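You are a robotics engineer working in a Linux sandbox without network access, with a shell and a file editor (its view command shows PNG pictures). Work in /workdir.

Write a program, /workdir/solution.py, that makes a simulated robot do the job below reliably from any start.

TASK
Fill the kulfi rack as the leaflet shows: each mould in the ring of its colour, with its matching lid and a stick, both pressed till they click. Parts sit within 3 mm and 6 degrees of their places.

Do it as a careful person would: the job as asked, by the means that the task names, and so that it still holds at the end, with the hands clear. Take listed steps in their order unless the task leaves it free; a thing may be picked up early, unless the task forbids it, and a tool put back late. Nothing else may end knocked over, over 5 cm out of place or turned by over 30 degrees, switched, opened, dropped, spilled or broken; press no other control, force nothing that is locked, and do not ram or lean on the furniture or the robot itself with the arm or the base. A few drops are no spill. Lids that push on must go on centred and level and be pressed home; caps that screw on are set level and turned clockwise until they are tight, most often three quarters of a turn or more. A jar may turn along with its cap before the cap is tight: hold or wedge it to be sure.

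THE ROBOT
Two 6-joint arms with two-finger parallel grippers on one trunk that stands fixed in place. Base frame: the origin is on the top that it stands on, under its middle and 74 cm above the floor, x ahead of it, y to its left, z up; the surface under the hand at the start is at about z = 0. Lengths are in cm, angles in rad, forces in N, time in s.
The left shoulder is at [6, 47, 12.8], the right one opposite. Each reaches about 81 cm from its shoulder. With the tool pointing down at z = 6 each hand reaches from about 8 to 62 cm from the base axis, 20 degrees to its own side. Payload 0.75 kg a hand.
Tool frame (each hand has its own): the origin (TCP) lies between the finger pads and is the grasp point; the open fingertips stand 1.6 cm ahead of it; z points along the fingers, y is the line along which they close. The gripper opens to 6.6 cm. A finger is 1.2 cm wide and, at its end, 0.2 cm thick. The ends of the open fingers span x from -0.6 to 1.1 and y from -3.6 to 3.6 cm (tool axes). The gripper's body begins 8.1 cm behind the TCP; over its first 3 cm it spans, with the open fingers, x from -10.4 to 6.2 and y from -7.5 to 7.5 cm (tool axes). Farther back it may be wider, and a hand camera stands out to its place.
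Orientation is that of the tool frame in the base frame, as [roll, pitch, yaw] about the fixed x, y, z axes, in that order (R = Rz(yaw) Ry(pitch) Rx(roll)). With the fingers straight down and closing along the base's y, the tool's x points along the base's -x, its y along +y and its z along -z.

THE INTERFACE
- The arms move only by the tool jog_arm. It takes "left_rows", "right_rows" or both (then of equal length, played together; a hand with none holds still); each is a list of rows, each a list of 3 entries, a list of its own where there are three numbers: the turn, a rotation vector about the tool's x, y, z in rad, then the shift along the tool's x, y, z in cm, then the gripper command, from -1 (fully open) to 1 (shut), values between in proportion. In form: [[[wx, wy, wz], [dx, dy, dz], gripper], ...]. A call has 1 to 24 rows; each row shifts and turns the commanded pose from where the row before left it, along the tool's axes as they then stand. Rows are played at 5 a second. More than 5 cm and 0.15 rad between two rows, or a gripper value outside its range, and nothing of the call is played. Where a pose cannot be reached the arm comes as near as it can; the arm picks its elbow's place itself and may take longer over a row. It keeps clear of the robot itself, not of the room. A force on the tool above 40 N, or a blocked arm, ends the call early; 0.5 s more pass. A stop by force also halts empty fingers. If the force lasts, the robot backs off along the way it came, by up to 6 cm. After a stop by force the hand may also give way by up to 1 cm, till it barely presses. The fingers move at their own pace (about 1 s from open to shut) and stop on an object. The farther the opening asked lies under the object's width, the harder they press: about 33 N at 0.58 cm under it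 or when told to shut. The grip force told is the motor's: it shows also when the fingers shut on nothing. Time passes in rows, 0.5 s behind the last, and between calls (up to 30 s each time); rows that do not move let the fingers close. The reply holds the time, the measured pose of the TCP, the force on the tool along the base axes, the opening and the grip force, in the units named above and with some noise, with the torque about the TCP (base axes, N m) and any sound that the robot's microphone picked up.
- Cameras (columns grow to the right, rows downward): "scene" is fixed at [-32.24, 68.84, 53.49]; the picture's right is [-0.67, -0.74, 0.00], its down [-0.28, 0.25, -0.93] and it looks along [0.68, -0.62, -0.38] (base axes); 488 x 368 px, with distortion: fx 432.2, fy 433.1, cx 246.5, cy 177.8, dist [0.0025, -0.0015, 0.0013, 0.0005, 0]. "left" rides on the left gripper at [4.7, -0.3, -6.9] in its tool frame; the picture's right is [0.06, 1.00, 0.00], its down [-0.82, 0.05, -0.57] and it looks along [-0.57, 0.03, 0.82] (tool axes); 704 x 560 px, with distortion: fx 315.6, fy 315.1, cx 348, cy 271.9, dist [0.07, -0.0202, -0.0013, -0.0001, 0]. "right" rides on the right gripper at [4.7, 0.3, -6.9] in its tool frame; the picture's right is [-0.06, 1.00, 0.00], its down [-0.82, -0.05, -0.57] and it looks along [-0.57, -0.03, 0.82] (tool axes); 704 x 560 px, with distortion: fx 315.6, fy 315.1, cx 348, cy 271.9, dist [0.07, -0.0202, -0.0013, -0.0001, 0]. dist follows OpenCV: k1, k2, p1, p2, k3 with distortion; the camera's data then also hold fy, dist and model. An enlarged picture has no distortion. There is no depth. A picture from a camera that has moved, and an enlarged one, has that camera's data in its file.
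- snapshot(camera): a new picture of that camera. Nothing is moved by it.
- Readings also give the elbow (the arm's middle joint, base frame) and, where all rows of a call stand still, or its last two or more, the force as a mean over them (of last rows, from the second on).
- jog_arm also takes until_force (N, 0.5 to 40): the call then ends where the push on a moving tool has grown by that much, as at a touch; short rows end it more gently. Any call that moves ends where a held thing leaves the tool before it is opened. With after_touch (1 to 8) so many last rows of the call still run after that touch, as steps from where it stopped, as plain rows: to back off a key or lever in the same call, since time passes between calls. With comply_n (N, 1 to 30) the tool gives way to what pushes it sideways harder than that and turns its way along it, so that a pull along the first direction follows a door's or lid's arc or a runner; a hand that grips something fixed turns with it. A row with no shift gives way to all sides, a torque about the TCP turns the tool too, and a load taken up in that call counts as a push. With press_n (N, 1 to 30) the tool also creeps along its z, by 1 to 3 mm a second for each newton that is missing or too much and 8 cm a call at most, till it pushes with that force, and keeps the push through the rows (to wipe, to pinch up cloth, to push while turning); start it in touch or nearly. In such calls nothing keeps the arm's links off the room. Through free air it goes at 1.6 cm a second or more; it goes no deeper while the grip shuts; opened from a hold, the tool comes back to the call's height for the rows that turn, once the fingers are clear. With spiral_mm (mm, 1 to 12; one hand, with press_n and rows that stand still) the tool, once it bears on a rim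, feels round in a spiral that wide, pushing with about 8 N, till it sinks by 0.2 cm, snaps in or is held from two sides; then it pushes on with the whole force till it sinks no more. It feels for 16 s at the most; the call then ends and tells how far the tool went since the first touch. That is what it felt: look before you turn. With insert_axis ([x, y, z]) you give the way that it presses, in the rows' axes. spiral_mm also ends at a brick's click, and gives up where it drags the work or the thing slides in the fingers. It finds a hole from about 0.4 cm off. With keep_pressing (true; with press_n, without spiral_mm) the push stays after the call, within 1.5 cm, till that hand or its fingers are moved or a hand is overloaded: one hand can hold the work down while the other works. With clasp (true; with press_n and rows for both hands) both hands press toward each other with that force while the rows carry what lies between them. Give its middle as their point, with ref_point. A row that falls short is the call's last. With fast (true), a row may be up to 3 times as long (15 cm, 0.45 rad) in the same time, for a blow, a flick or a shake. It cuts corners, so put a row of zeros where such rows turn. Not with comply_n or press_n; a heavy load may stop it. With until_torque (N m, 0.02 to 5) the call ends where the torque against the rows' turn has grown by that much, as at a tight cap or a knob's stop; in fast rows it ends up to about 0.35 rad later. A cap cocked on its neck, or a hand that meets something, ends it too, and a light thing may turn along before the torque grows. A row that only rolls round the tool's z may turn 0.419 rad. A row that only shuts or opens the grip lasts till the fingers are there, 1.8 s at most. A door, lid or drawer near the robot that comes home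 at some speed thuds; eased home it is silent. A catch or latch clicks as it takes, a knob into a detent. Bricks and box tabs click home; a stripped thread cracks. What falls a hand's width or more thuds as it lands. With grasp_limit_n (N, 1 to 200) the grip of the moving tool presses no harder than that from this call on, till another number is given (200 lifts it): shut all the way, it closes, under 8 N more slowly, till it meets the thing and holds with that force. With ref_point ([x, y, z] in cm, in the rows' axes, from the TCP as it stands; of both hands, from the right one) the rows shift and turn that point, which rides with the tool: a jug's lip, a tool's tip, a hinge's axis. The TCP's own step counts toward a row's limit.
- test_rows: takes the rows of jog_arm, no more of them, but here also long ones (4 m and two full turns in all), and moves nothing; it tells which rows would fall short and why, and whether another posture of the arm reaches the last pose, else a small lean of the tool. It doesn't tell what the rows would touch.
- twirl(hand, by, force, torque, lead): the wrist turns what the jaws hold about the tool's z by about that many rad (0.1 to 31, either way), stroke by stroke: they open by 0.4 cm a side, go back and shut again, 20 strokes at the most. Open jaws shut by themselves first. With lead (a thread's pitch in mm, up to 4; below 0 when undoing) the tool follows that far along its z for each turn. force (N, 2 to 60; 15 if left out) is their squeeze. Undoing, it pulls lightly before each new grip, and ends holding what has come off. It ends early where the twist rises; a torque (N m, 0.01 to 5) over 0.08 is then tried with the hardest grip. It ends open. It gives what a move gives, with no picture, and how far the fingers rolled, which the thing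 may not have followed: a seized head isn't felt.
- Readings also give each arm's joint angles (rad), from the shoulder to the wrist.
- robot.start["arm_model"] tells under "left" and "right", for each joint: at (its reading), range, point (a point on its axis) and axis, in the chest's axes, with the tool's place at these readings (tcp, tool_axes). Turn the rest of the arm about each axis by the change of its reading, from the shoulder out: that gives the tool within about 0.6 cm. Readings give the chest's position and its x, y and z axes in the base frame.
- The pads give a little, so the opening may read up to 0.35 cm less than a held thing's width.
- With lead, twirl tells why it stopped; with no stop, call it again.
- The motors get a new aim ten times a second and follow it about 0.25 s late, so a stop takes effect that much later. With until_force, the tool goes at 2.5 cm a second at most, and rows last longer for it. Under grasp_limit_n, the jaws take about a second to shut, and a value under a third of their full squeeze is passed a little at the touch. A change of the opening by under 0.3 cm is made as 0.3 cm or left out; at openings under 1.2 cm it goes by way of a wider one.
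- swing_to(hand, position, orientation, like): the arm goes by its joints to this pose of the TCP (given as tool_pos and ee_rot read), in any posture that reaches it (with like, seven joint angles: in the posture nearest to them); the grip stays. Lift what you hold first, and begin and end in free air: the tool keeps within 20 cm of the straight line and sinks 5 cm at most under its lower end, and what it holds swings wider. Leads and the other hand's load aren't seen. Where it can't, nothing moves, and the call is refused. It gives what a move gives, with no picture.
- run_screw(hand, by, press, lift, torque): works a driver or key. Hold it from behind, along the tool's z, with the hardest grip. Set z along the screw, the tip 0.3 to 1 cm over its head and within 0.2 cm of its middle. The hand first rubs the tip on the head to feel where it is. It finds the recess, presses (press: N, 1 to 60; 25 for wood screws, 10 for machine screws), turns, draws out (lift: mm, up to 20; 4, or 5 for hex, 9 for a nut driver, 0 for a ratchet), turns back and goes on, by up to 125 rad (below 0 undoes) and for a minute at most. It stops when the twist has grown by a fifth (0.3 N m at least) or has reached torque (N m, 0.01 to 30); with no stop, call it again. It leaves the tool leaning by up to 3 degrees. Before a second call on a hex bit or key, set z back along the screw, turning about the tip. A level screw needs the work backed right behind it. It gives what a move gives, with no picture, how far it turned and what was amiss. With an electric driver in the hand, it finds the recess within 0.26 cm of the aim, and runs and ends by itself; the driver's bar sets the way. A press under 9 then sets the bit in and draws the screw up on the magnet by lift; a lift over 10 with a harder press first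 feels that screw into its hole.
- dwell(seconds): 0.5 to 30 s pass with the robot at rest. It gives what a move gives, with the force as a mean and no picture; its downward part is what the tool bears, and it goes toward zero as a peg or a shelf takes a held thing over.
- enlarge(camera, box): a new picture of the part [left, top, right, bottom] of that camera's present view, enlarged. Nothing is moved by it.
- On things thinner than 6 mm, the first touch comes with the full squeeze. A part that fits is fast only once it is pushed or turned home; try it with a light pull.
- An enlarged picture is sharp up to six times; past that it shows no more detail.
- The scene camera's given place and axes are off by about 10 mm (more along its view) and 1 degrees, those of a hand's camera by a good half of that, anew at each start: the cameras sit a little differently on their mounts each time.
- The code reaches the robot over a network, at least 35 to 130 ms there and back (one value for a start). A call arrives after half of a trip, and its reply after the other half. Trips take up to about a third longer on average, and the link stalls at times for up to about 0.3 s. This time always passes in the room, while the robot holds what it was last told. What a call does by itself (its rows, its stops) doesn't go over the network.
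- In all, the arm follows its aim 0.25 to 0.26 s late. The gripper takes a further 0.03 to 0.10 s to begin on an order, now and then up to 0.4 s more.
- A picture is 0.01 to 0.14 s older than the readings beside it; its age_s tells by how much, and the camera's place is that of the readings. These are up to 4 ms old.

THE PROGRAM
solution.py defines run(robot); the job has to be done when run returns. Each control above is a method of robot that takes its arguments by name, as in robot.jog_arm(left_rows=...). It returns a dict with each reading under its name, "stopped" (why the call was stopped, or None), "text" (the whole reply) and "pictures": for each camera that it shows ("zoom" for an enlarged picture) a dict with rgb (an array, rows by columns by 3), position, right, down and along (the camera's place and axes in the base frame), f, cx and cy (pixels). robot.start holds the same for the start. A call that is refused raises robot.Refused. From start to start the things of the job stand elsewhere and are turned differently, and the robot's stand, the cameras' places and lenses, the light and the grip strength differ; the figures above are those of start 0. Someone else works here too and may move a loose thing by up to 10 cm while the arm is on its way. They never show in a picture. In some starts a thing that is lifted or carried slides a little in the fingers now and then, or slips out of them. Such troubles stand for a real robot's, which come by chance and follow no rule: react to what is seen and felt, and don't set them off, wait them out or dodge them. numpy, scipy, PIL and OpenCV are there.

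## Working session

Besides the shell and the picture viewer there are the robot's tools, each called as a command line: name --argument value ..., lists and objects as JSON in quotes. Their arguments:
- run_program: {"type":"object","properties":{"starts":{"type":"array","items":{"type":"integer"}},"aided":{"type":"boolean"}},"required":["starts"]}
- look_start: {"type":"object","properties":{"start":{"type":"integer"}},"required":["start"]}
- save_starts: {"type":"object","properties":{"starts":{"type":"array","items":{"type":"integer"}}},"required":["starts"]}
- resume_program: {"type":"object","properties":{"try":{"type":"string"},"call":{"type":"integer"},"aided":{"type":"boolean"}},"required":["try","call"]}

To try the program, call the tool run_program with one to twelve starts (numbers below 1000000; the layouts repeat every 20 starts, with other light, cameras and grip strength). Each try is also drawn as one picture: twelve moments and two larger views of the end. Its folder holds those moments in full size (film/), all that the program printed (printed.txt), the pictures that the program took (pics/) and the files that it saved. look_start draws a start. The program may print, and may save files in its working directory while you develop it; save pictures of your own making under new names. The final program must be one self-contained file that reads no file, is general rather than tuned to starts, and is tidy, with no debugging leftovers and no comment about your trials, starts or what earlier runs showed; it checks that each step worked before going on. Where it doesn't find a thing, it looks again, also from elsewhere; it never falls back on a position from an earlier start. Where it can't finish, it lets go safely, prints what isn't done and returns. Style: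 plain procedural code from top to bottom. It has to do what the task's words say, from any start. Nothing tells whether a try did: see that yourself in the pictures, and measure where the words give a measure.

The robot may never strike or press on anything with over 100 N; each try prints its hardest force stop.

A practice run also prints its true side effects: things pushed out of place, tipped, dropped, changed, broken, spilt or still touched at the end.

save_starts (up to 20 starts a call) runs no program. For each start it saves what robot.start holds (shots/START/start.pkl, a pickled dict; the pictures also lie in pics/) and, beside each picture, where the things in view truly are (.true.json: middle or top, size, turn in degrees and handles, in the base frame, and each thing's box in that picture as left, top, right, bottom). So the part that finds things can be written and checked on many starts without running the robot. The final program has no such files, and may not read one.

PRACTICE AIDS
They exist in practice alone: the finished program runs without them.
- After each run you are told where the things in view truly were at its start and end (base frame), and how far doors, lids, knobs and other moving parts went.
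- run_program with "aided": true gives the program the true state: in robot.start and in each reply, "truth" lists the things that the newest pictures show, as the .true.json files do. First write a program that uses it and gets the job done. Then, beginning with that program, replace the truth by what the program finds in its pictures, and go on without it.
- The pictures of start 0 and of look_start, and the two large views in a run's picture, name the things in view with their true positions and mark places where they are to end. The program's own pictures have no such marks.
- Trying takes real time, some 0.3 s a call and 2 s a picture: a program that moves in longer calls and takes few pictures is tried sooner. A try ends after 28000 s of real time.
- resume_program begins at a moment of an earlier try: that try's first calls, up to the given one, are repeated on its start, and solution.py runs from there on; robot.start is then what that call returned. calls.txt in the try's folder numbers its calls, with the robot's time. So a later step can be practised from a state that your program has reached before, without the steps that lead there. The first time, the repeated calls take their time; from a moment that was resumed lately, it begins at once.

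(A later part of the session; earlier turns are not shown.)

View /workdir/tmp/scenes0.png

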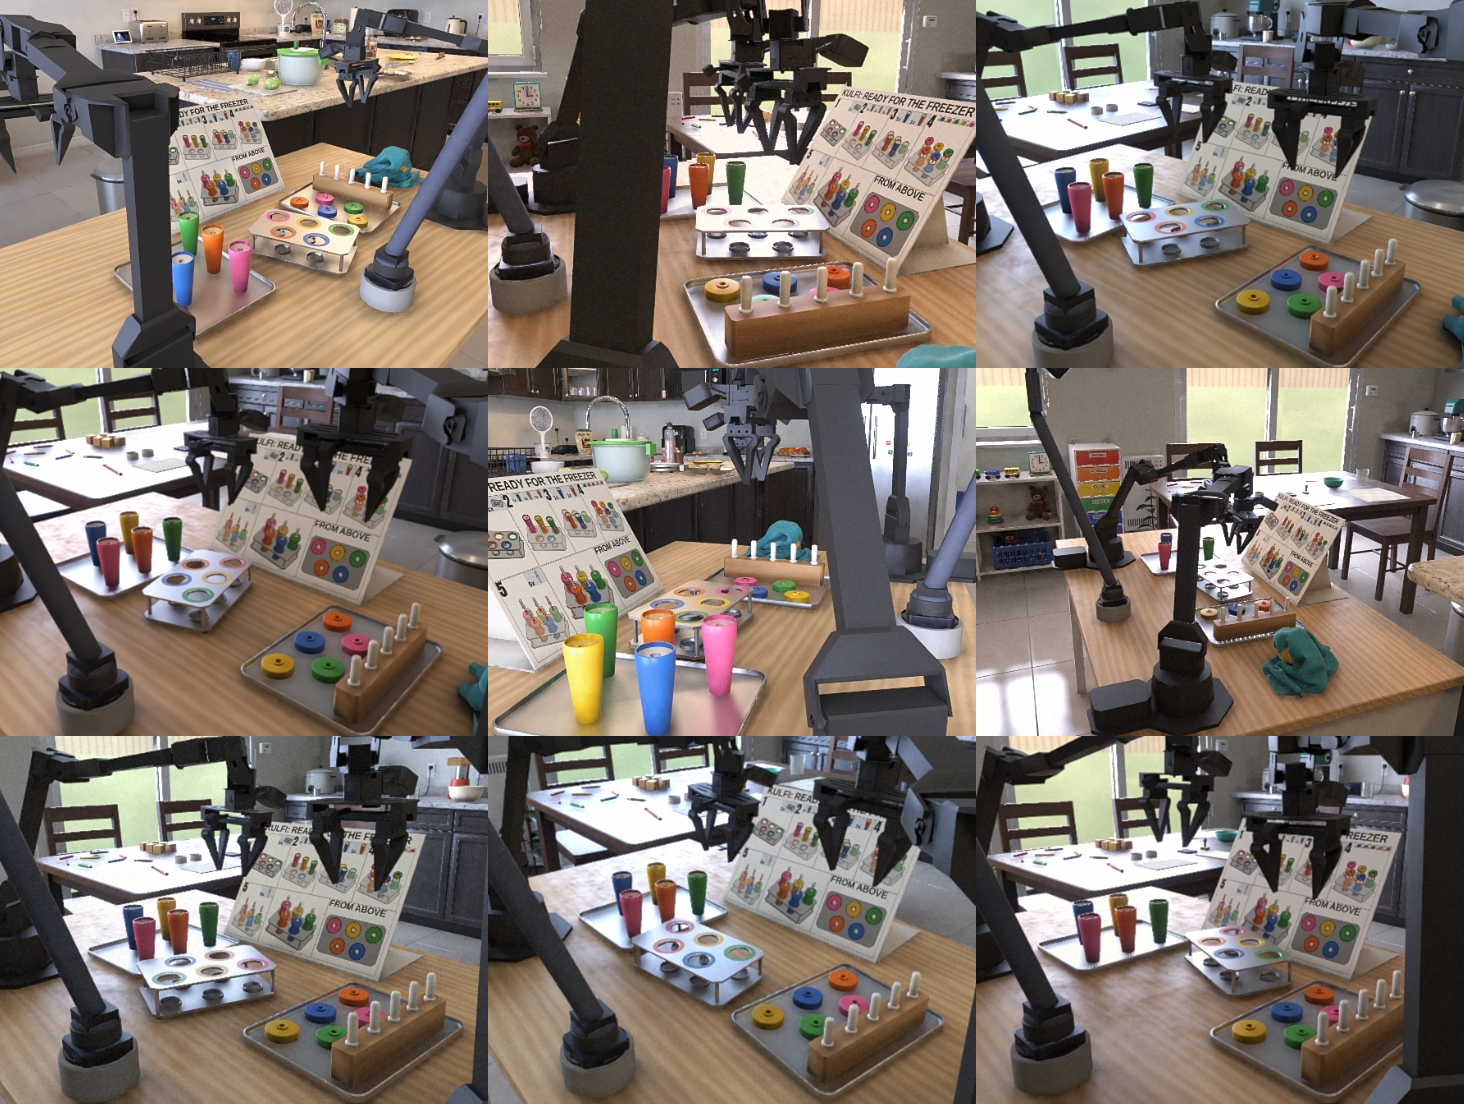

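```bash
cd /workdir; python3 -c "
import pickle, json, numpy as np
from PIL import Image
rows=[]
for s in (1,2,3):
    d=pickle.load(open(f'shots/{s}/start.pkl','rb'))
    rows.append(np.hstack([d['pictures']['left']['rgb'],d['pictures']['right']['rgb']]))
Image.fromarray(np.vstack(rows)).save(f'tmp/hands.png')
for s in range(20):
    t=json.load(open(f'shots/{s}/pics/000_scene.true.json'))['things']
    t+=json.load(open(f'shots/{s}/pics/000_left.true.json'))['things']
    t+=json.load(open(f'shots/{s}/pics/000_right.true.json'))['things']
    m=np.unique(np.array([x['centre'] for x in t if x['name'].endswith('mould')]),axis=0)
    l=np.unique(np.array([x['centre'] for x in t if x['name'].endswith('lid')]),axis=0)
    k=np.unique(np.array([x['centre'] for x in t if x['name'].endswith('stick')]),axis=0)
    print(s,len(m),m.min(0)[:2],m.max(0)[:2],len(l),l.min(0)[:2],l.max(0)[:2],len(k),k.min(0)[:2],k.max(0)[:2], set(x['name'] for x in t if not any(q in x['name'] for q in ['mould','stick','rack'])), set(tuple(x['size']) for x in t))
"
```

```text
0 5 [20.4 19.3] [37.4 30.1] 5 [ 20.1 -26.5] [ 37.5 -18.4] 5 [ 21. -34.] [ 40.1 -31.5] set() {(1.7, 1.7, 8.8), (22.6, 13.6, 5.6), (5.2, 5.2, 1.6), (4.5, 4.5, 9.7)}
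1 5 [25.3 30.3] [42.3 41.1] 5 [ 25.9 -16.2] [43.5 -9. ] 5 [ 24.3 -23.4] [ 43.4 -22.2] set() {(1.7, 1.7, 8.8), (22.6, 13.6, 5.6), (5.2, 5.2, 1.6), (4.5, 4.5, 9.7)}
2 5 [24.5 31. ] [41.5 41.5] 5 [ 24.2 -18.5] [ 41.8 -11.5] 5 [ 22.8 -25.6] [ 42.  -24.7] set() {(1.7, 1.7, 8.8), (22.6, 13.6, 5.6), (5.2, 5.2, 1.6), (4.5, 4.5, 9.7)}
3 5 [24.5 31. ] [41.5 41.5] 5 [ 24.1 -19. ] [ 41.7 -12.5] 5 [ 23.4 -25.9] [ 42.6 -25.8] set() {(1.7, 1.7, 8.8), (22.6, 13.6, 5.6), (5.2, 5.2, 1.6), (4.5, 4.5, 9.7)}
4 5 [26.4 25. ] [43.4 36. ] 5 [ 24.5 -22.4] [ 42.1 -15.6] 5 [ 23.3 -29.5] [ 42.4 -28.9] set() {(1.7, 1.7, 8.8), (22.6, 13.6, 5.6), (5.2, 5.2, 1.6), (4.5, 4.5, 9.7)}
5 5 [23.9 29.6] [40.9 40.3] 5 [ 25.7 -17.7] [ 43.3 -11. ] 5 [ 24.6 -24.7] [ 43.8 -24.3] set() {(1.7, 1.7, 8.8), (22.6, 13.6, 5.6), (5.2, 5.2, 1.6), (4.5, 4.5, 9.7)}
6 5 [25.5 29.7] [42.4 40.7] 5 [ 25.  -15.7] [42.6 -9. ] 5 [ 23.9 -22.7] [ 43.1 -22.3] set() {(1.7, 1.7, 8.8), (22.6, 13.6, 5.6), (5.2, 5.2, 1.6), (4.5, 4.5, 9.7)}
7 5 [24.5 31. ] [41.5 41.5] 5 [ 25.7 -15.2] [43.3 -7.7] 5 [ 23.8 -22.5] [ 43.  -20.9] set() {(1.7, 1.7, 8.8), (22.6, 13.6, 5.6), (5.2, 5.2, 1.6), (4.5, 4.5, 9.7)}
8 5 [24.3 30.4] [41.2 41.3] 5 [ 25.  -18.8] [ 42.6 -12.3] 5 [ 24.  -25.8] [ 43.2 -25.6] set() {(1.7, 1.7, 8.8), (22.6, 13.6, 5.6), (5.2, 5.2, 1.6), (4.5, 4.5, 9.7)}
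9 5 [24.3 29.7] [41.2 40.8] 5 [ 25.1 -18.6] [ 42.6 -11.1] 5 [ 25.5 -26. ] [ 44.6 -24.2] set() {(1.7, 1.7, 8.8), (22.6, 13.6, 5.6), (5.2, 5.2, 1.6), (4.5, 4.5, 9.7)}
10 5 [24.5 31. ] [41.5 41.5] 5 [ 23.7 -16.4] [41.3 -8.8] 5 [ 24.1 -23.7] [ 43.3 -22. ] set() {(1.7, 1.7, 8.8), (22.6, 13.6, 5.6), (5.2, 5.2, 1.6), (4.5, 4.5, 9.7)}
11 5 [24.5 31. ] [41.5 41.5] 5 [ 25.6 -17. ] [43.1 -9.8] 5 [ 25.6 -24.2] [ 44.8 -23. ] set() {(1.7, 1.7, 8.8), (22.6, 13.6, 5.6), (5.2, 5.2, 1.6), (4.5, 4.5, 9.7)}
12 5 [24.5 31. ] [41.5 41.5] 5 [ 25.1 -16.2] [42.7 -9.8] 5 [ 24.3 -23.2] [ 43.5 -23.1] set() {(1.7, 1.7, 8.8), (22.6, 13.6, 5.6), (5.2, 5.2, 1.6), (4.5, 4.5, 9.7)}
13 5 [23.5 29.4] [40.3 41.8] 5 [ 24.6 -16. ] [42.2 -8.9] 5 [ 24.6 -23.2] [ 43.8 -22.1] set() {(1.7, 1.7, 8.8), (22.6, 13.6, 5.6), (5.2, 5.2, 1.6), (4.5, 4.5, 9.7)}
14 5 [24.5 31. ] [41.5 41.5] 5 [ 24.2 -19. ] [ 41.7 -12.2] 5 [ 23. -26.] [ 42.1 -25.4] set() {(1.7, 1.7, 8.8), (22.6, 13.6, 5.6), (5.2, 5.2, 1.6), (4.5, 4.5, 9.7)}
15 5 [25.5 29.2] [42.5 40.9] 5 [ 24.2 -18.1] [ 41.8 -11.7] 5 [ 23.4 -25. ] [ 42.6 -25. ] set() {(1.7, 1.7, 8.8), (22.6, 13.6, 5.6), (5.2, 5.2, 1.6), (4.5, 4.5, 9.7)}
16 5 [24.5 31. ] [41.5 41.5] 5 [ 23.6 -17.7] [ 41.2 -11.2] 5 [ 22.9 -24.6] [ 42.1 -24.5] set() {(1.7, 1.7, 8.8), (22.6, 13.6, 5.6), (5.2, 5.2, 1.6), (4.5, 4.5, 9.7)}
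17 5 [24.6 34.1] [41.4 46.6] 5 [ 24.8 -12.8] [42.3 -5.1] 4 [ 27.5 -20.1] [ 41.9 -18.7] {'steel lid tray'} {(1.7, 1.7, 8.8), (4.5, 4.5, 9.7), (22.0, 28.0, 5.0), (5.2, 5.2, 1.6), (22.6, 13.6, 5.6)}
18 5 [23.1 29.9] [40.1 41.3] 5 [ 25.6 -17.7] [ 43.2 -10.2] 5 [ 23.7 -25. ] [ 42.9 -23.4] set() {(1.7, 1.7, 8.8), (22.6, 13.6, 5.6), (5.2, 5.2, 1.6), (4.5, 4.5, 9.7)}
19 5 [19.7 27.2] [36.4 40.1] 5 [ 20.6 -18.9] [ 38.2 -12.3] 5 [ 19.5 -25.9] [ 38.7 -25.6] set() {(1.7, 1.7, 8.8), (22.6, 13.6, 5.6), (5.2, 5.2, 1.6), (4.5, 4.5, 9.7)}
```

View /workdir/tmp/hands.png

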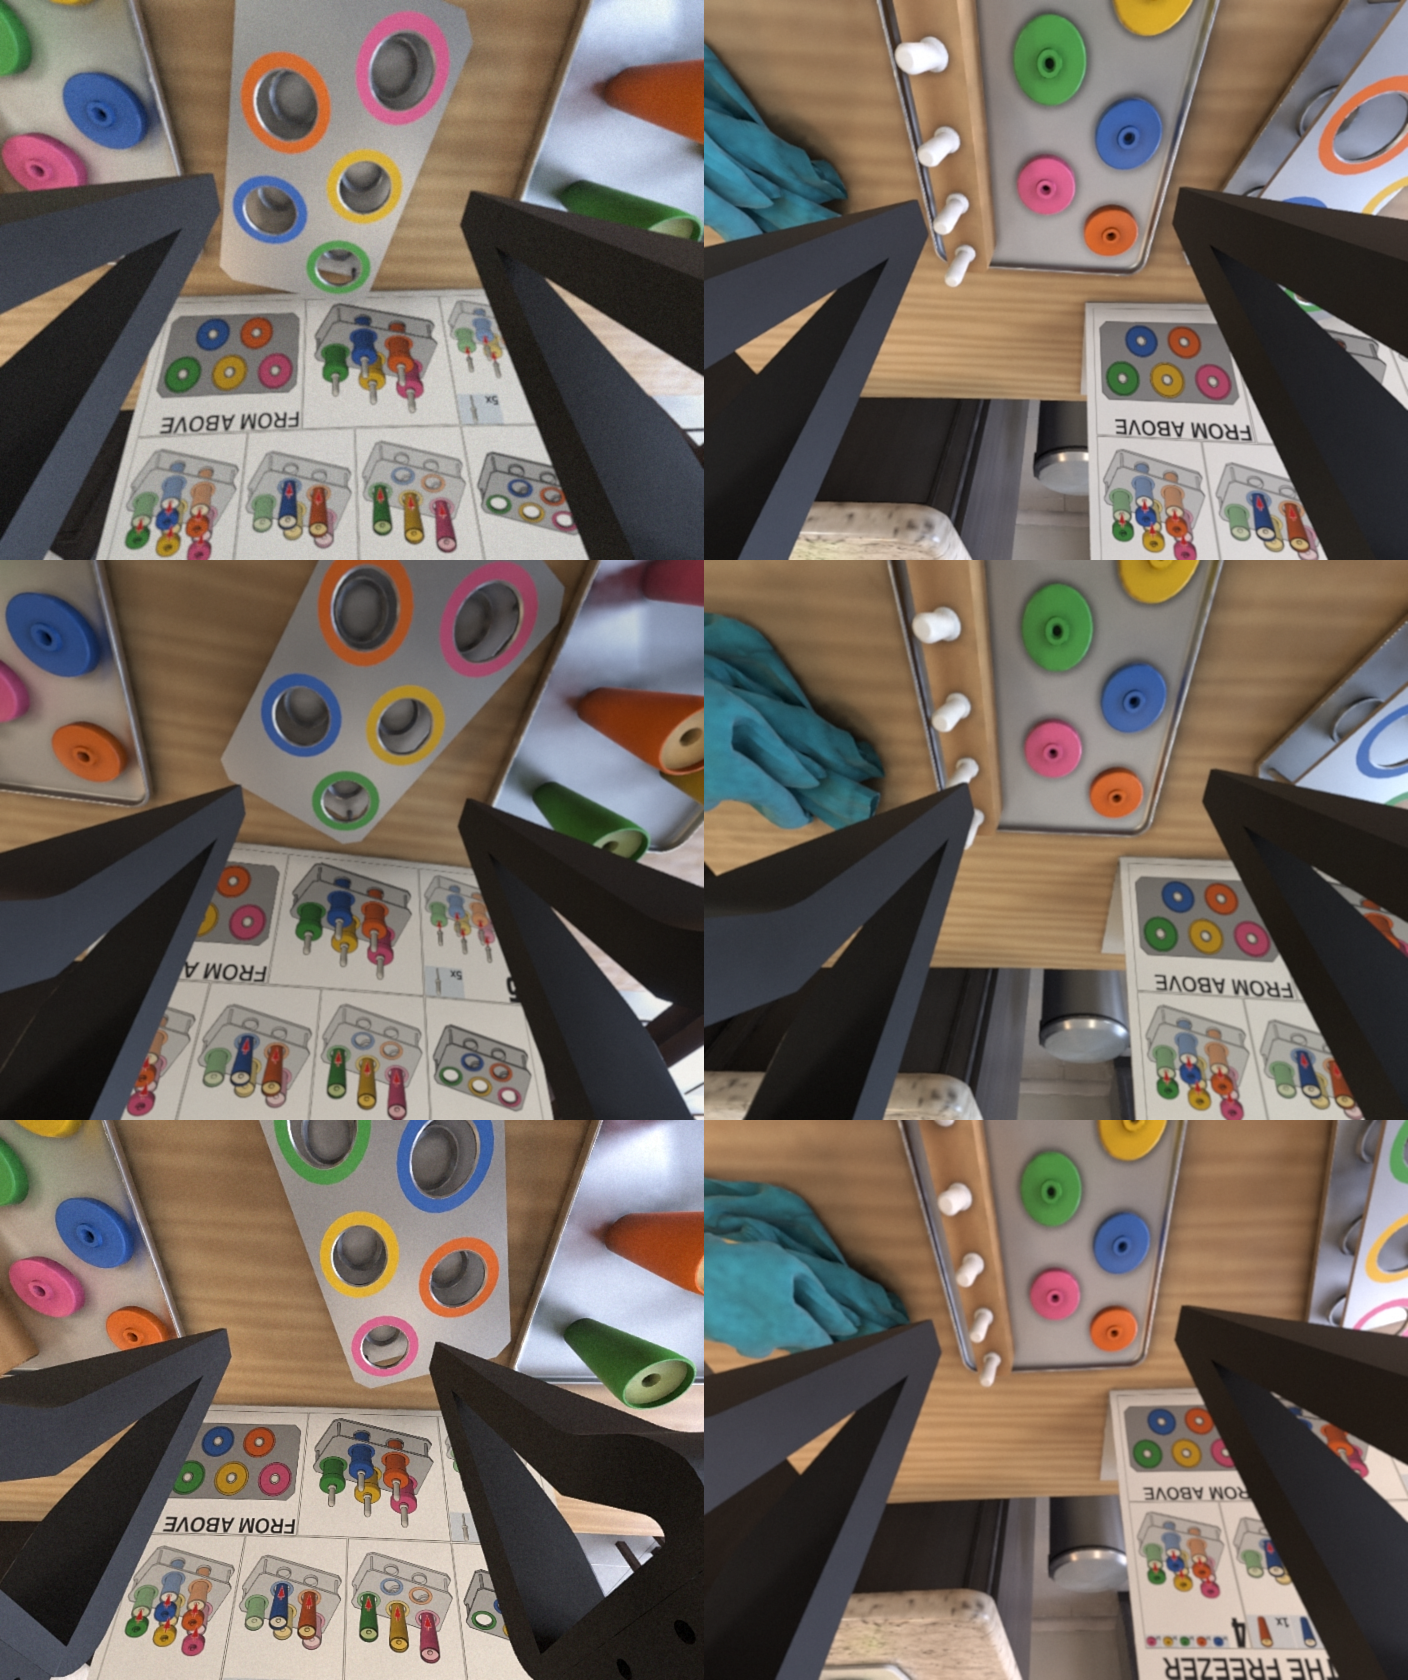

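```bash
cd /workdir; cat > solution.py <<'E'
import numpy as np, time
def run(robot):
    print(dir(robot))
    for cam,box in [("left",[130,290,330,440]),("left",[300,280,520,440]),("left",[100,420,360,560]),("left",[350,420,600,560]),
                    ("scene",[290,80,488,280]),("scene",[320,90,410,160]),("scene",[400,100,488,170]),("scene",[290,150,380,220]),
                    ("scene",[190,150,350,270]),("scene",[190,250,330,355]),("right",[170,20,290,120]),("right",[290,10,410,110]),("left",[220,0,480,200])]:
        t=time.time()
        r=robot.enlarge(camera=cam,box=box)
        print(r['text'], time.time()-t)
        print({k:{a:(b if a!='rgb' else b.shape) for a,b in p.items()} for k,p in r['pictures'].items()})
E
```

```text
(no output)
```

run_program --starts '[1]' --aided true

```text
start 1: the program ran to its end; ended at 1 s after 13 calls; force stops 0; side effects: none; picture: runs/003_start1/film.png
truly, at the start (base frame, cm): kulfi rack middle [38.3, 6.9, 2.8], turned -17.0 degrees; pink kulfi mould middle [25.3, 30.7, 5.3], turned -91.0 degrees; yellow kulfi mould middle [38.6, 40.9, 5.3], turned -91.0 degrees; green kulfi mould middle [42.3, 30.3, 5.3], turned -91.0 degrees; orange kulfi mould middle [33.8, 30.5, 5.3], turned -91.0 degrees; blue kulfi mould middle [29.6, 41.1, 5.3], turned -91.0 degrees; pink mould lid middle [38.8, -16.2, 1.2], turned -94.0 degrees; kulfi stick middle [24.3, -22.2, 4.9], turned -94.0 degrees; yellow mould lid middle [25.9, -9.0, 1.2], turned -94.0 degrees; kulfi stick middle [29.1, -22.5, 4.9], turned -94.0 degrees; green mould lid middle [29.8, -15.6, 1.2], turned -94.0 degrees; kulfi stick middle [33.9, -22.8, 4.9], turned -94.0 degrees; orange mould lid middle [43.5, -10.0, 1.2], turned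 -94.0 degrees; kulfi stick middle [38.6, -23.1, 4.9], turned -94.0 degrees; blue mould lid middle [34.7, -9.5, 1.2], turned -94.0 degrees; kulfi stick middle [43.4, -23.4, 4.9], turned -94.0 degrees
truly, at the end (base frame, cm): kulfi rack middle [38.3, 6.9, 2.8], turned -17.0 degrees; pink kulfi mould middle [25.3, 30.7, 5.3], turned -91.0 degrees; yellow kulfi mould middle [38.6, 40.9, 5.3], turned -91.0 degrees; green kulfi mould middle [42.3, 30.3, 5.3], turned -91.0 degrees; orange kulfi mould middle [33.8, 30.5, 5.3], turned -91.0 degrees; blue kulfi mould middle [29.6, 41.1, 5.3], turned -91.0 degrees; pink mould lid middle [38.8, -16.2, 1.2], turned -94.0 degrees; kulfi stick middle [24.3, -22.2, 4.9], turned -94.0 degrees; yellow mould lid middle [25.9, -9.0, 1.2], turned -94.0 degrees; kulfi stick middle [29.1, -22.5, 4.9], turned -94.0 degrees; green mould lid middle [29.8, -15.6, 1.2], turned -94.0 degrees; kulfi stick middle [33.9, -22.8, 4.9], turned -94.0 degrees; orange mould lid middle [43.5, -10.0, 1.2], turned -94.0 degrees; kulfi stick middle [38.6, -23.1, 4.9], turned -94.0 degrees; blue mould lid middle [34.7, -9.5, 1.2], turned -94.0 degrees; kulfi stick middle [43.4, -23.4, 4.9], turned -94.0 degrees
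    ]), 'down': array([-0.0844, -0.2374, -0.9677]), 'along': array([ 0.3242,  0.9118, -0.252 ]), 'f': 2679.1, 'cx': -387.5, 'cy': 467.2, 'age_s': 0.057, 'rgb': (372, 488, 3)}}
5.33 times; it has an f, cx and cy of its own 0.29368138313293457
{'zoom': {'position': array([  4.34, -70.6 ,  34.13]), 'right': array([ 0.9422, -0.335 ,  0.    ]), 'down': array([-0.0844, -0.2374, -0.9677]), 'along': array([ 0.3242,  0.9118, -0.252 ]), 'f': 2679.1, 'cx': -808.0, 'cy': 414.3, 'age_s': 0.041, 'rgb': (372, 488, 3)}}
5.33 times; it has an f, cx and cy of its own 0.32810068130493164
{'zoom': {'position': array([  4.34, -70.6 ,  34.13]), 'right': array([ 0.9422, -0.335 ,  0.    ]), 'down': array([-0.0844, -0.2374, -0.9677]), 'along': array([ 0.3242,  0.9118, -0.252 ]), 'f': 2679.1, 'cx': -227.6, 'cy': 148.1, 'age_s': 0.091, 'rgb': (372, 488, 3)}}
3.05 times; it has an f, cx and cy of its own 0.3541750907897949
{'zoom': {'position': array([  4.34, -70.6 ,  34.13]), 'right': array([ 0.9422, -0.335 ,  0.    ]), 'down': array([-0.0844, -0.2374, -0.9677]), 'along': array([ 0.3242,  0.9118, -0.252 ]), 'f': 1533.0, 'cx': 172.2, 'cy': 88.4, 'age_s': 0.064, 'rgb': (372, 488, 3)}}
3.49 times; it has an f, cx and cy of its own 0.32305073738098145
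{'zoom': {'position': array([  4.34, -70.6 ,  34.13]), 'right': array([ 0.9422, -0.335 ,  0.    ]), 'down': array([-0.0844, -0.2374, -0.9677]), 'along': array([ 0.3242,  0.9118, -0.252 ]), 'f': 1753.2, 'cx': 197.0, 'cy': -247.4, 'age_s': 0.047, 'rgb': (372, 488, 3)}}
5.89 times; it has an f, cx and cy of its own 0.5747222900390625
{'zoom': {'position': array([ 27.29, -14.54,  29.74]), 'right': array([ 0.0539,  0.9985, -0.0131]), 'down': array([ 0.8225, -0.037 ,  0.5675]), 'along': array([ 0.5661, -0.0414, -0.8232]), 'f': 1857.6, 'cx': 1023.9, 'cy': 1429.4, 'age_s': 0.033, 'rgb': (563, 704, 3)}}
5.98 times; it has an f, cx and cy of its own 0.5313787460327148
{'zoom': {'position': array([ 27.29, -14.54,  29.74]), 'right': array([ 0.0539,  0.9985, -0.0131]), 'down': array([ 0.8225, -0.037 ,  0.5675]), 'along': array([ 0.5661, -0.0414, -0.8232]), 'f': 1888.3, 'cx': 340.3, 'cy': 1511.7, 'age_s': 0.05, 'rgb': (563, 704, 3)}}
2.75 times; it has an f, cx and cy of its own 0.6112949848175049
{'zoom': {'position': array([29.52,  7.73, 29.62]), 'right': array([-0.0557,  0.9983,  0.0146]), 'down': array([0.8219, 0.0376, 0.5684]), 'along': array([ 0.5669,  0.0436, -0.8227]), 'f': 867.3, 'cx': 346.5, 'cy': 738.1, 'age_s': 0.038, 'rgb': (563, 704, 3)}}
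```

```bash
cd /workdir; ls runs/003_start1 runs/003_start1/*/; head -c 1500 runs/003_start1/printed.txt; cat runs/003_start1/calls.txt; python3 -c "
from PIL import Image
import numpy as np,glob
f=sorted(glob.glob('runs/003_start1/pics/*zoom*.png'))
print(f)
im=[Image.open(x).convert('RGB') for x in f]
W=Image.new('RGB',(1408,1126))
for i in range(4): W.paste(im[i].rotate(180),((i%2)*704,(i//2)*563))
W.save('tmp/a.png')
W=Image.new('RGB',(1464,744))
for i in range(6): W.paste(im[4+i],((i%3)*488,(i//3)*372))
W.save('tmp/b.png')
W=Image.new('RGB',(1408,1126))
for i in range(3): W.paste(im[10+i],((i%2)*704,(i//2)*563))
W.save('tmp/c.png')
"
```

```text
runs/003_start1:
calls.txt
film
film.png
pics
printed.txt
solution.py

runs/003_start1/film/:
00_0s.png
01_0s.png
02_0s.png
03_0s.png
04_0s.png
05_0s.png
06_1s.png
07_1s.png
08_1s.png
09_1s.png
10_1s.png
11_1s.png

runs/003_start1/pics/:
000_left.json
000_left.png
000_right.json
000_right.png
000_scene.json
000_scene.png
001_zoom.json
001_zoom.png
002_zoom.json
002_zoom.png
003_zoom.json
003_zoom.png
004_zoom.json
004_zoom.png
005_zoom.json
005_zoom.png
006_zoom.json
006_zoom.png
007_zoom.json
007_zoom.png
008_zoom.json
008_zoom.png
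009_zoom.json
009_zoom.png
010_zoom.json
010_zoom.png
011_zoom.json
011_zoom.png
012_zoom.json
012_zoom.png
013_zoom.json
013_zoom.png
['Refused', '__class__', '__copy__', '__deepcopy__', '__delattr__', '__dict__', '__dir__', '__doc__', '__eq__', '__firstlineno__', '__format__', '__ge__', '__getattr__', '__getattribute__', '__getstate__', '__gt__', '__hash__', '__init__', '__init_subclass__', '__le__', '__lt__', '__module__', '__ne__', '__new__', '__reduce__', '__reduce_ex__', '__repr__', '__setattr__', '__sizeof__', '__static_attributes__', '__str__', '__subclasshook__', '__weakref__', '_answer', '_n', 'start']
3.62 times; it has an f, cx and cy of its own 0.6651666164398193
{'zoom': {'position': array([29.52,  7.72, 29.62]), 'right': array([-0.0556,  0.9983,  0.0138]), 'down': array([0.8219, 0.0379, 0.5683]), 'along': array([ 0.5668,  0.0429, -0.8228]), 'f': 1142.6, 'cx': 768.0, 'cy': -50.8, 'age_s': 0.041, 'rgb': (563, 704, 3)}}
3.25 times; it has an f, cx and cy of its own 0.5766985416412354
{'zoom': {'position': array([29.52,  7.72, 29.62]), 'right': array([-0.0556,  0.9983,  0.0138]), 'down': array([0.8219, 0.0379, 0.5683]), 'along': array([ 0.5668,  0.0429, -0.8228]), 'f': 1024.6, 'cx': 155.5, 'cy': -0.4, 'age_s': 0.035, 'rgb': (563, 704, 3)}}
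2.82 times; it has an f, cx and cy of its own 0.5386636257171631
{'zoom': {'position': array([29.52,  7.72, 29.62]), 'right': array([-0.0556,  0.9983,  0.0138]), 'down': array([0.8219, 0.0379, 0.5683]), 'along': array([ 0.5668,  0.0429, -0.8228]), 'f': 888.7, 'cx': 670.6, 'cy': -223.4, 'age_s': 0.028, 'rgb': (563, 704, 3)}}
2.93 times; it has an f, cx and cy of 1 0.1 s enlarge
2 0.1 s enlarge
3 0.2 s enlarge
4 0.2 s enlarge
5 0.3 s enlarge
6 0.3 s enlarge
7 0.4 s enlarge
8 0.4 s enlarge
9 0.5 s enlarge
10 0.5 s enlarge
11 0.6 s enlarge
12 0.6 s enlarge
13 0.7 s enlarge
['runs/003_start1/pics/001_zoom.png', 'runs/003_start1/pics/002_zoom.png', 'runs/003_start1/pics/003_zoom.png', 'runs/003_start1/pics/004_zoom.png', 'runs/003_start1/pics/005_zoom.png', 'runs/003_start1/pics/006_zoom.png', 'runs/003_start1/pics/007_zoom.png', 'runs/003_start1/pics/008_zoom.png', 'runs/003_start1/pics/009_zoom.png', 'runs/003_start1/pics/010_zoom.png', 'runs/003_start1/pics/011_zoom.png', 'runs/003_start1/pics/012_zoom.png', 'runs/003_start1/pics/013_zoom.png']
```

View /workdir/tmp/a.png

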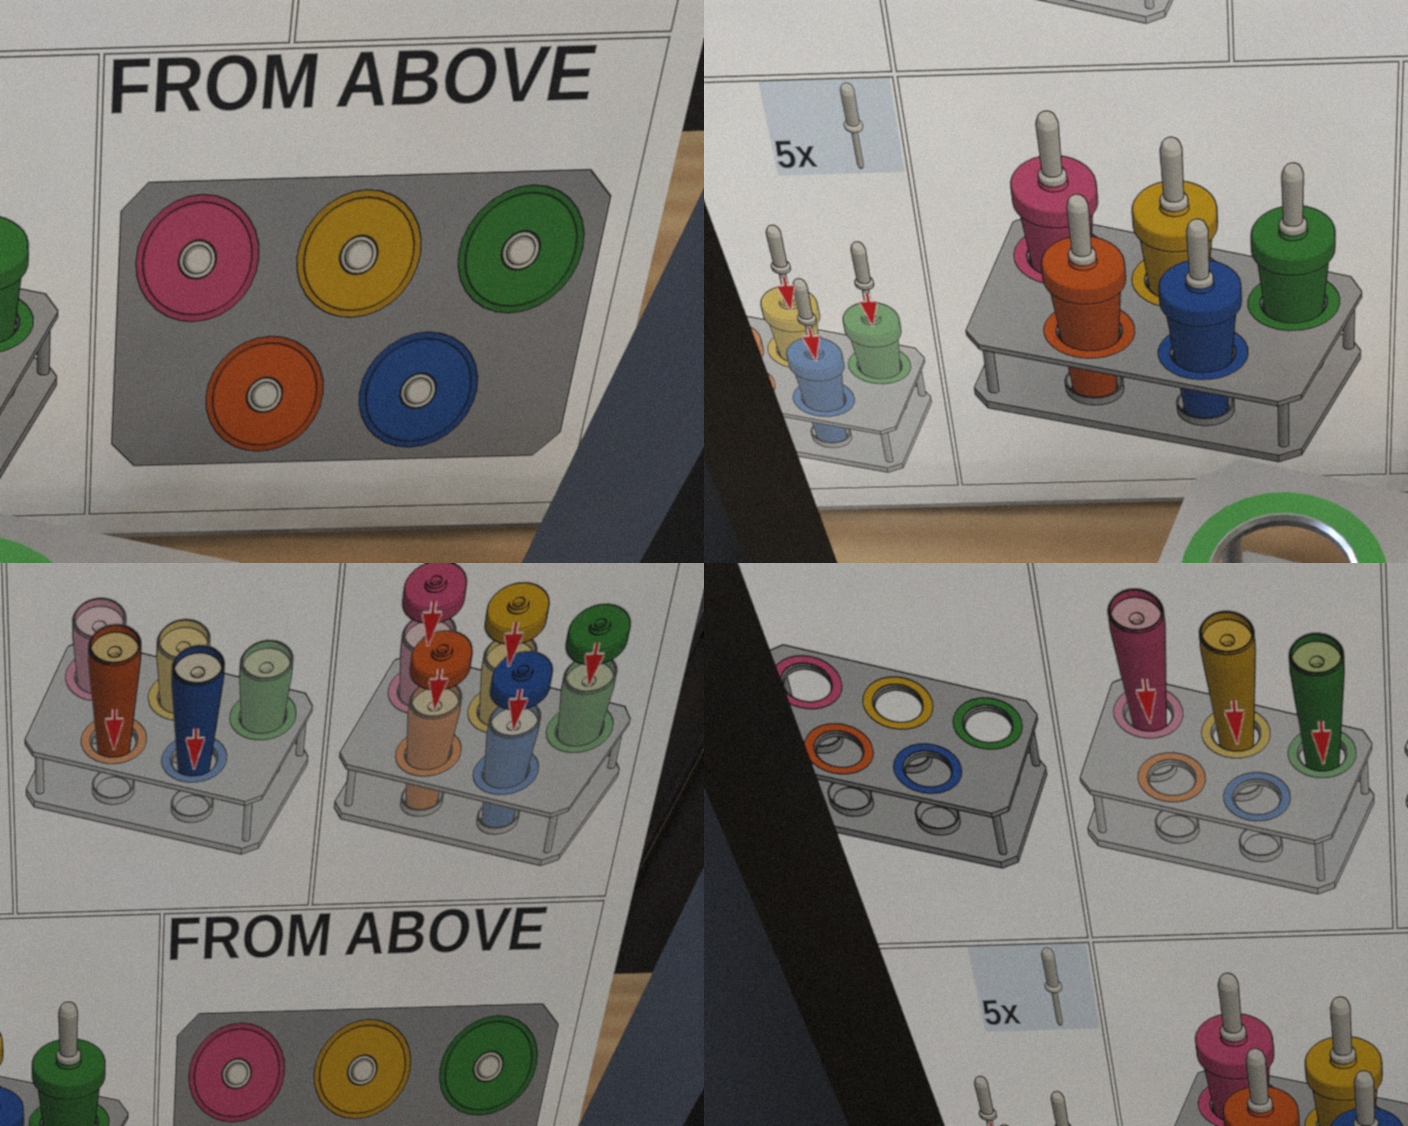

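View /workdir/tmp/b.png

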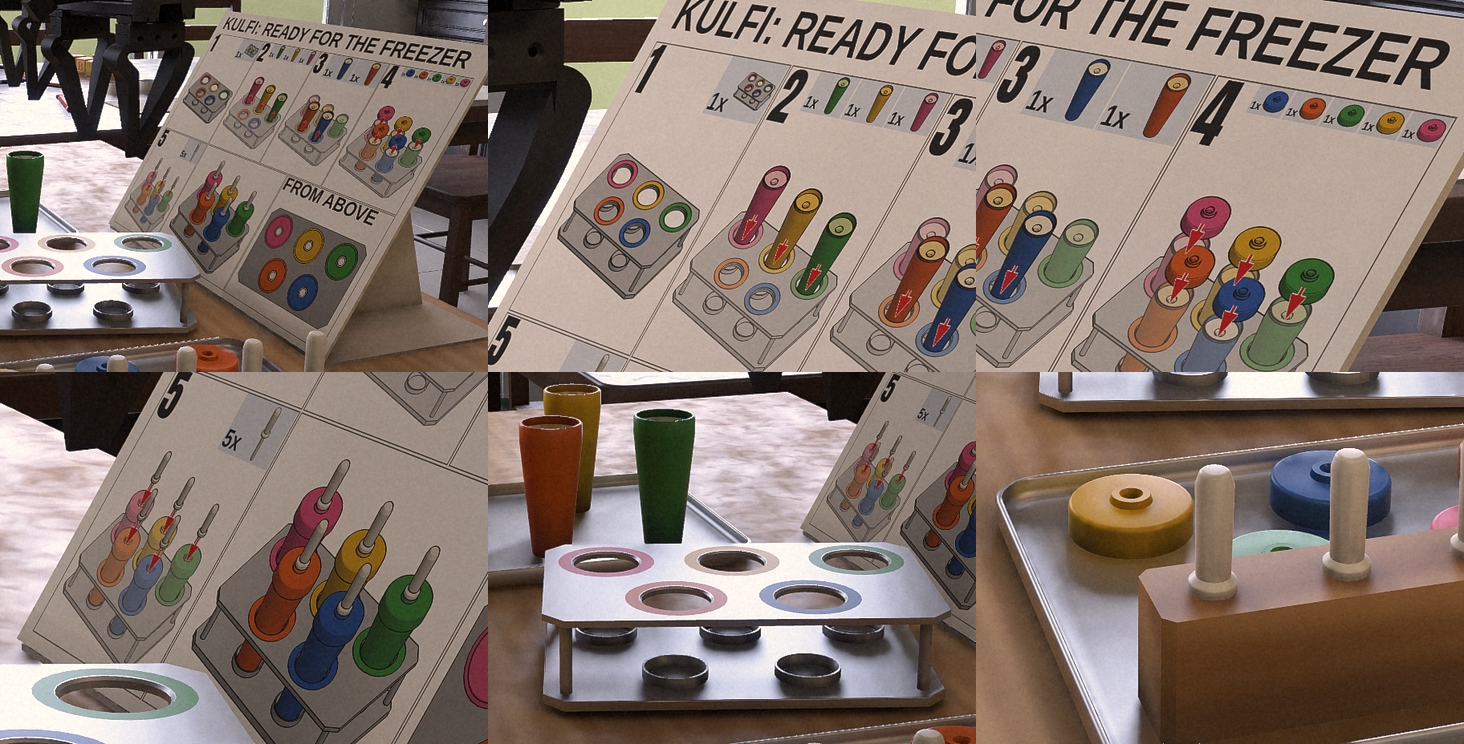

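View /workdir/tmp/c.png

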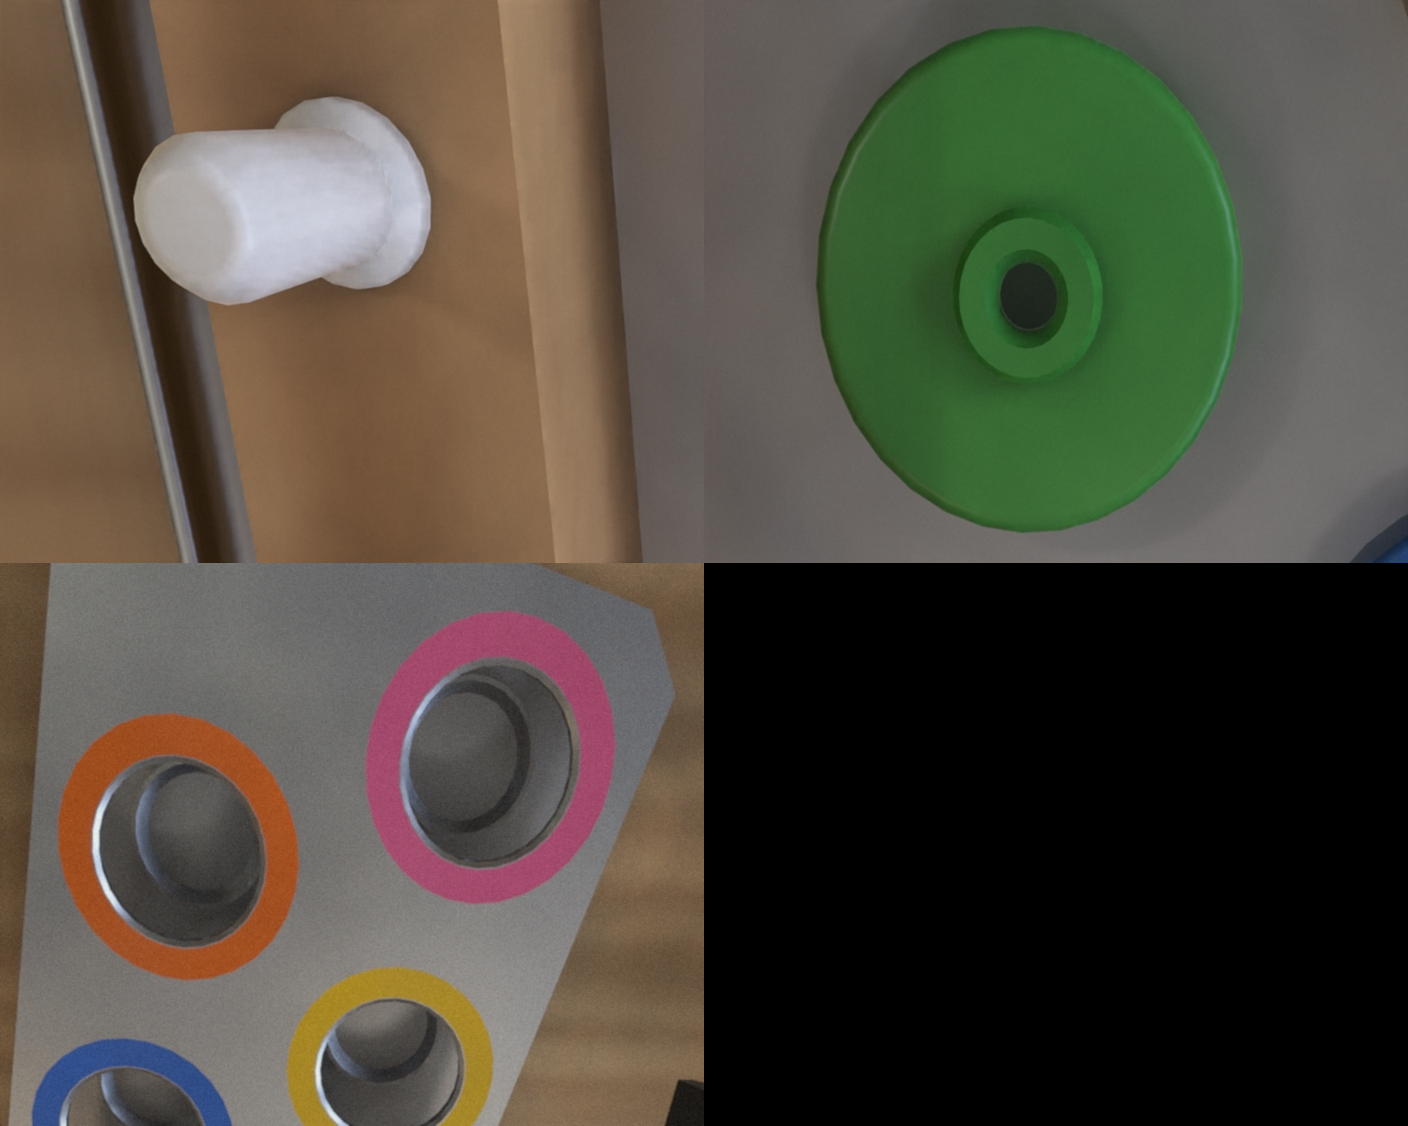

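```bash
cd /workdir; cat > tmp/geo.py <<'E'
import pickle, json, numpy as np, cv2
from scipy.optimize import least_squares
from scipy.spatial.transform import Rotation as Ro
from PIL import Image
cam=json.load(open('runs/003_start1/pics/013_zoom.json')); print(cam)
# rack from start pictures: list which starts show it whole
for s in range(20):
    t=json.load(open(f'shots/{s}/pics/000_left.true.json'))['things']
    r=[x for x in t if 'rack' in x['name']][0]
    c=np.array(r['centre'][:2]); a=np.radians(r['yaw']); R=np.array([[np.cos(a),-np.sin(a)],[np.sin(a),np.cos(a)]])
    rings=np.array([[-7.5,3.2],[0,3.2],[7.5,3.2],[-3.75,-3.2],[3.75,-3.2]])@R.T+c
    print(s,r.get('box'),'L',np.round(np.linalg.norm(rings-[6,47],axis=1)),'R',np.round(np.linalg.norm(rings-[6,-47],axis=1)), 'xmax',rings[:,0].max().round(), rings[:,0].min().round())
ims=[]
for s in (0,4,5,6,7,8,9,10,11,12,13,14,15,16,17,18,19):
    d=pickle.load(open(f'shots/{s}/start.pkl','rb'))
    ims.append(cv2.resize(d['pictures']['left']['rgb'],(352,280),interpolation=cv2.INTER_AREA))
ims=ims[1:]
Image.fromarray(np.vstack([np.hstack(ims[i*4:i*4+4]) for i in range(4)])).save('tmp/a.png')
E
python3 tmp/geo.py; grep -o '{"name": "steel[^}]*}' shots/17/pics/*.true.json
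```

```text
{'position': [29.52, 7.73, 29.62], 'right': [-0.0557, 0.9983, 0.0146], 'down': [0.8219, 0.0376, 0.5684], 'along': [0.5669, 0.0436, -0.8227], 'f': 867.3, 'cx': 346.5, 'cy': 738.1, 'age_s': 0.038}
0 None L [54. 54. 55. 47. 48.] R [52. 46. 42. 54. 49.] xmax 30.0 16.0
1 [215, -21, 474, 304] L [44. 50. 56. 50. 56.] R [65. 66. 68. 59. 61.] xmax 46.0 32.0
2 [216, -23, 566, 284] L [37. 44. 51. 43. 50.] R [69. 68. 68. 62. 61.] xmax 42.0 28.0
3 [252, -22, 516, 269] L [49. 46. 45. 42. 39.] R [68. 63. 58. 70. 65.] xmax 41.0 26.0
4 [238, 121, 487, 277] L [56. 50. 45. 57. 52.] R [53. 60. 67. 60. 66.] xmax 41.0 34.0
5 [163, 16, 487, 240] L [55. 48. 41. 54. 48.] R [55. 61. 67. 62. 68.] xmax 40.0 32.0
6 [190, -22, 480, 210] L [49. 44. 39. 42. 36.] R [59. 58. 59. 65. 65.] xmax 33.0 18.0
7 [115, -24, 535, 141] L [35. 42. 49. 36. 43.] R [70. 64. 57. 64. 57.] xmax 30.0 23.0
8 [221, 161, 443, 335] L [53. 57. 60. 49. 53.] R [73. 65. 58. 68. 60.] xmax 47.0 37.0
9 [228, -23, 566, 261] L [52. 45. 37. 48. 40.] R [54. 57. 62. 61. 65.] xmax 33.0 21.0
10 [217, -23, 565, 238] L [41. 40. 39. 47. 46.] R [58. 64. 70. 57. 64.] xmax 34.0 21.0
11 [162, -23, 547, 218] L [52. 45. 38. 47. 40.] R [56. 58. 61. 63. 65.] xmax 34.0 22.0
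12 [221, -23, 561, 312] L [40. 48. 55. 45. 52.] R [71. 69. 68. 64. 62.] xmax 45.0 32.0
13 [181, -22, 513, 215] L [36. 43. 49. 43. 49.] R [65. 64. 63. 58. 57.] xmax 37.0 24.0
14 [118, -24, 486, 264] L [49. 45. 42. 52. 50.] R [55. 62. 69. 58. 65.] xmax 39.0 27.0
15 [163, -23, 498, 277] L [56. 49. 42. 50. 43.] R [58. 58. 59. 65. 65.] xmax 38.0 25.0
16 [149, -24, 604, 190] L [52. 44. 37. 49. 41.] R [55. 60. 65. 62. 67.] xmax 35.0 24.0
17 [218, -21, 459, 208] L [49. 44. 41. 41. 37.] R [61. 58. 57. 66. 64.] xmax 34.0 19.0
18 [232, -21, 486, 170] L [47. 44. 42. 39. 37.] R [63. 58. 55. 66. 62.] xmax 33.0 19.0
19 [340, -23, 558, 168] L [37. 37. 39. 43. 44.] R [59. 62. 66. 54. 58.] xmax 28.0 14.0
shots/17/pics/000_left.true.json:{"name": "steel lid tray", "centre": [32.9, -12.7, 2.5], "size": [22.0, 28.0, 5.0], "yaw": -95.0, "tilt": 0, "foot_top_z": [0.0, 5.0], "box": [-23, -25, 202, 249]}
shots/17/pics/000_right.true.json:{"name": "steel lid tray", "centre": [32.9, -12.7, 2.5], "size": [22.0, 28.0, 5.0], "yaw": -95.0, "tilt": 0, "foot_top_z": [0.0, 5.0], "box": [192, -23, 533, 277]}
shots/17/pics/000_scene.true.json:{"name": "steel lid tray", "centre": [32.9, -12.7, 2.5], "size": [22.0, 28.0, 5.0], "yaw": -95.0, "tilt": 0, "foot_top_z": [0.0, 5.0], "box": [202, 142, 319, 204]}
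```

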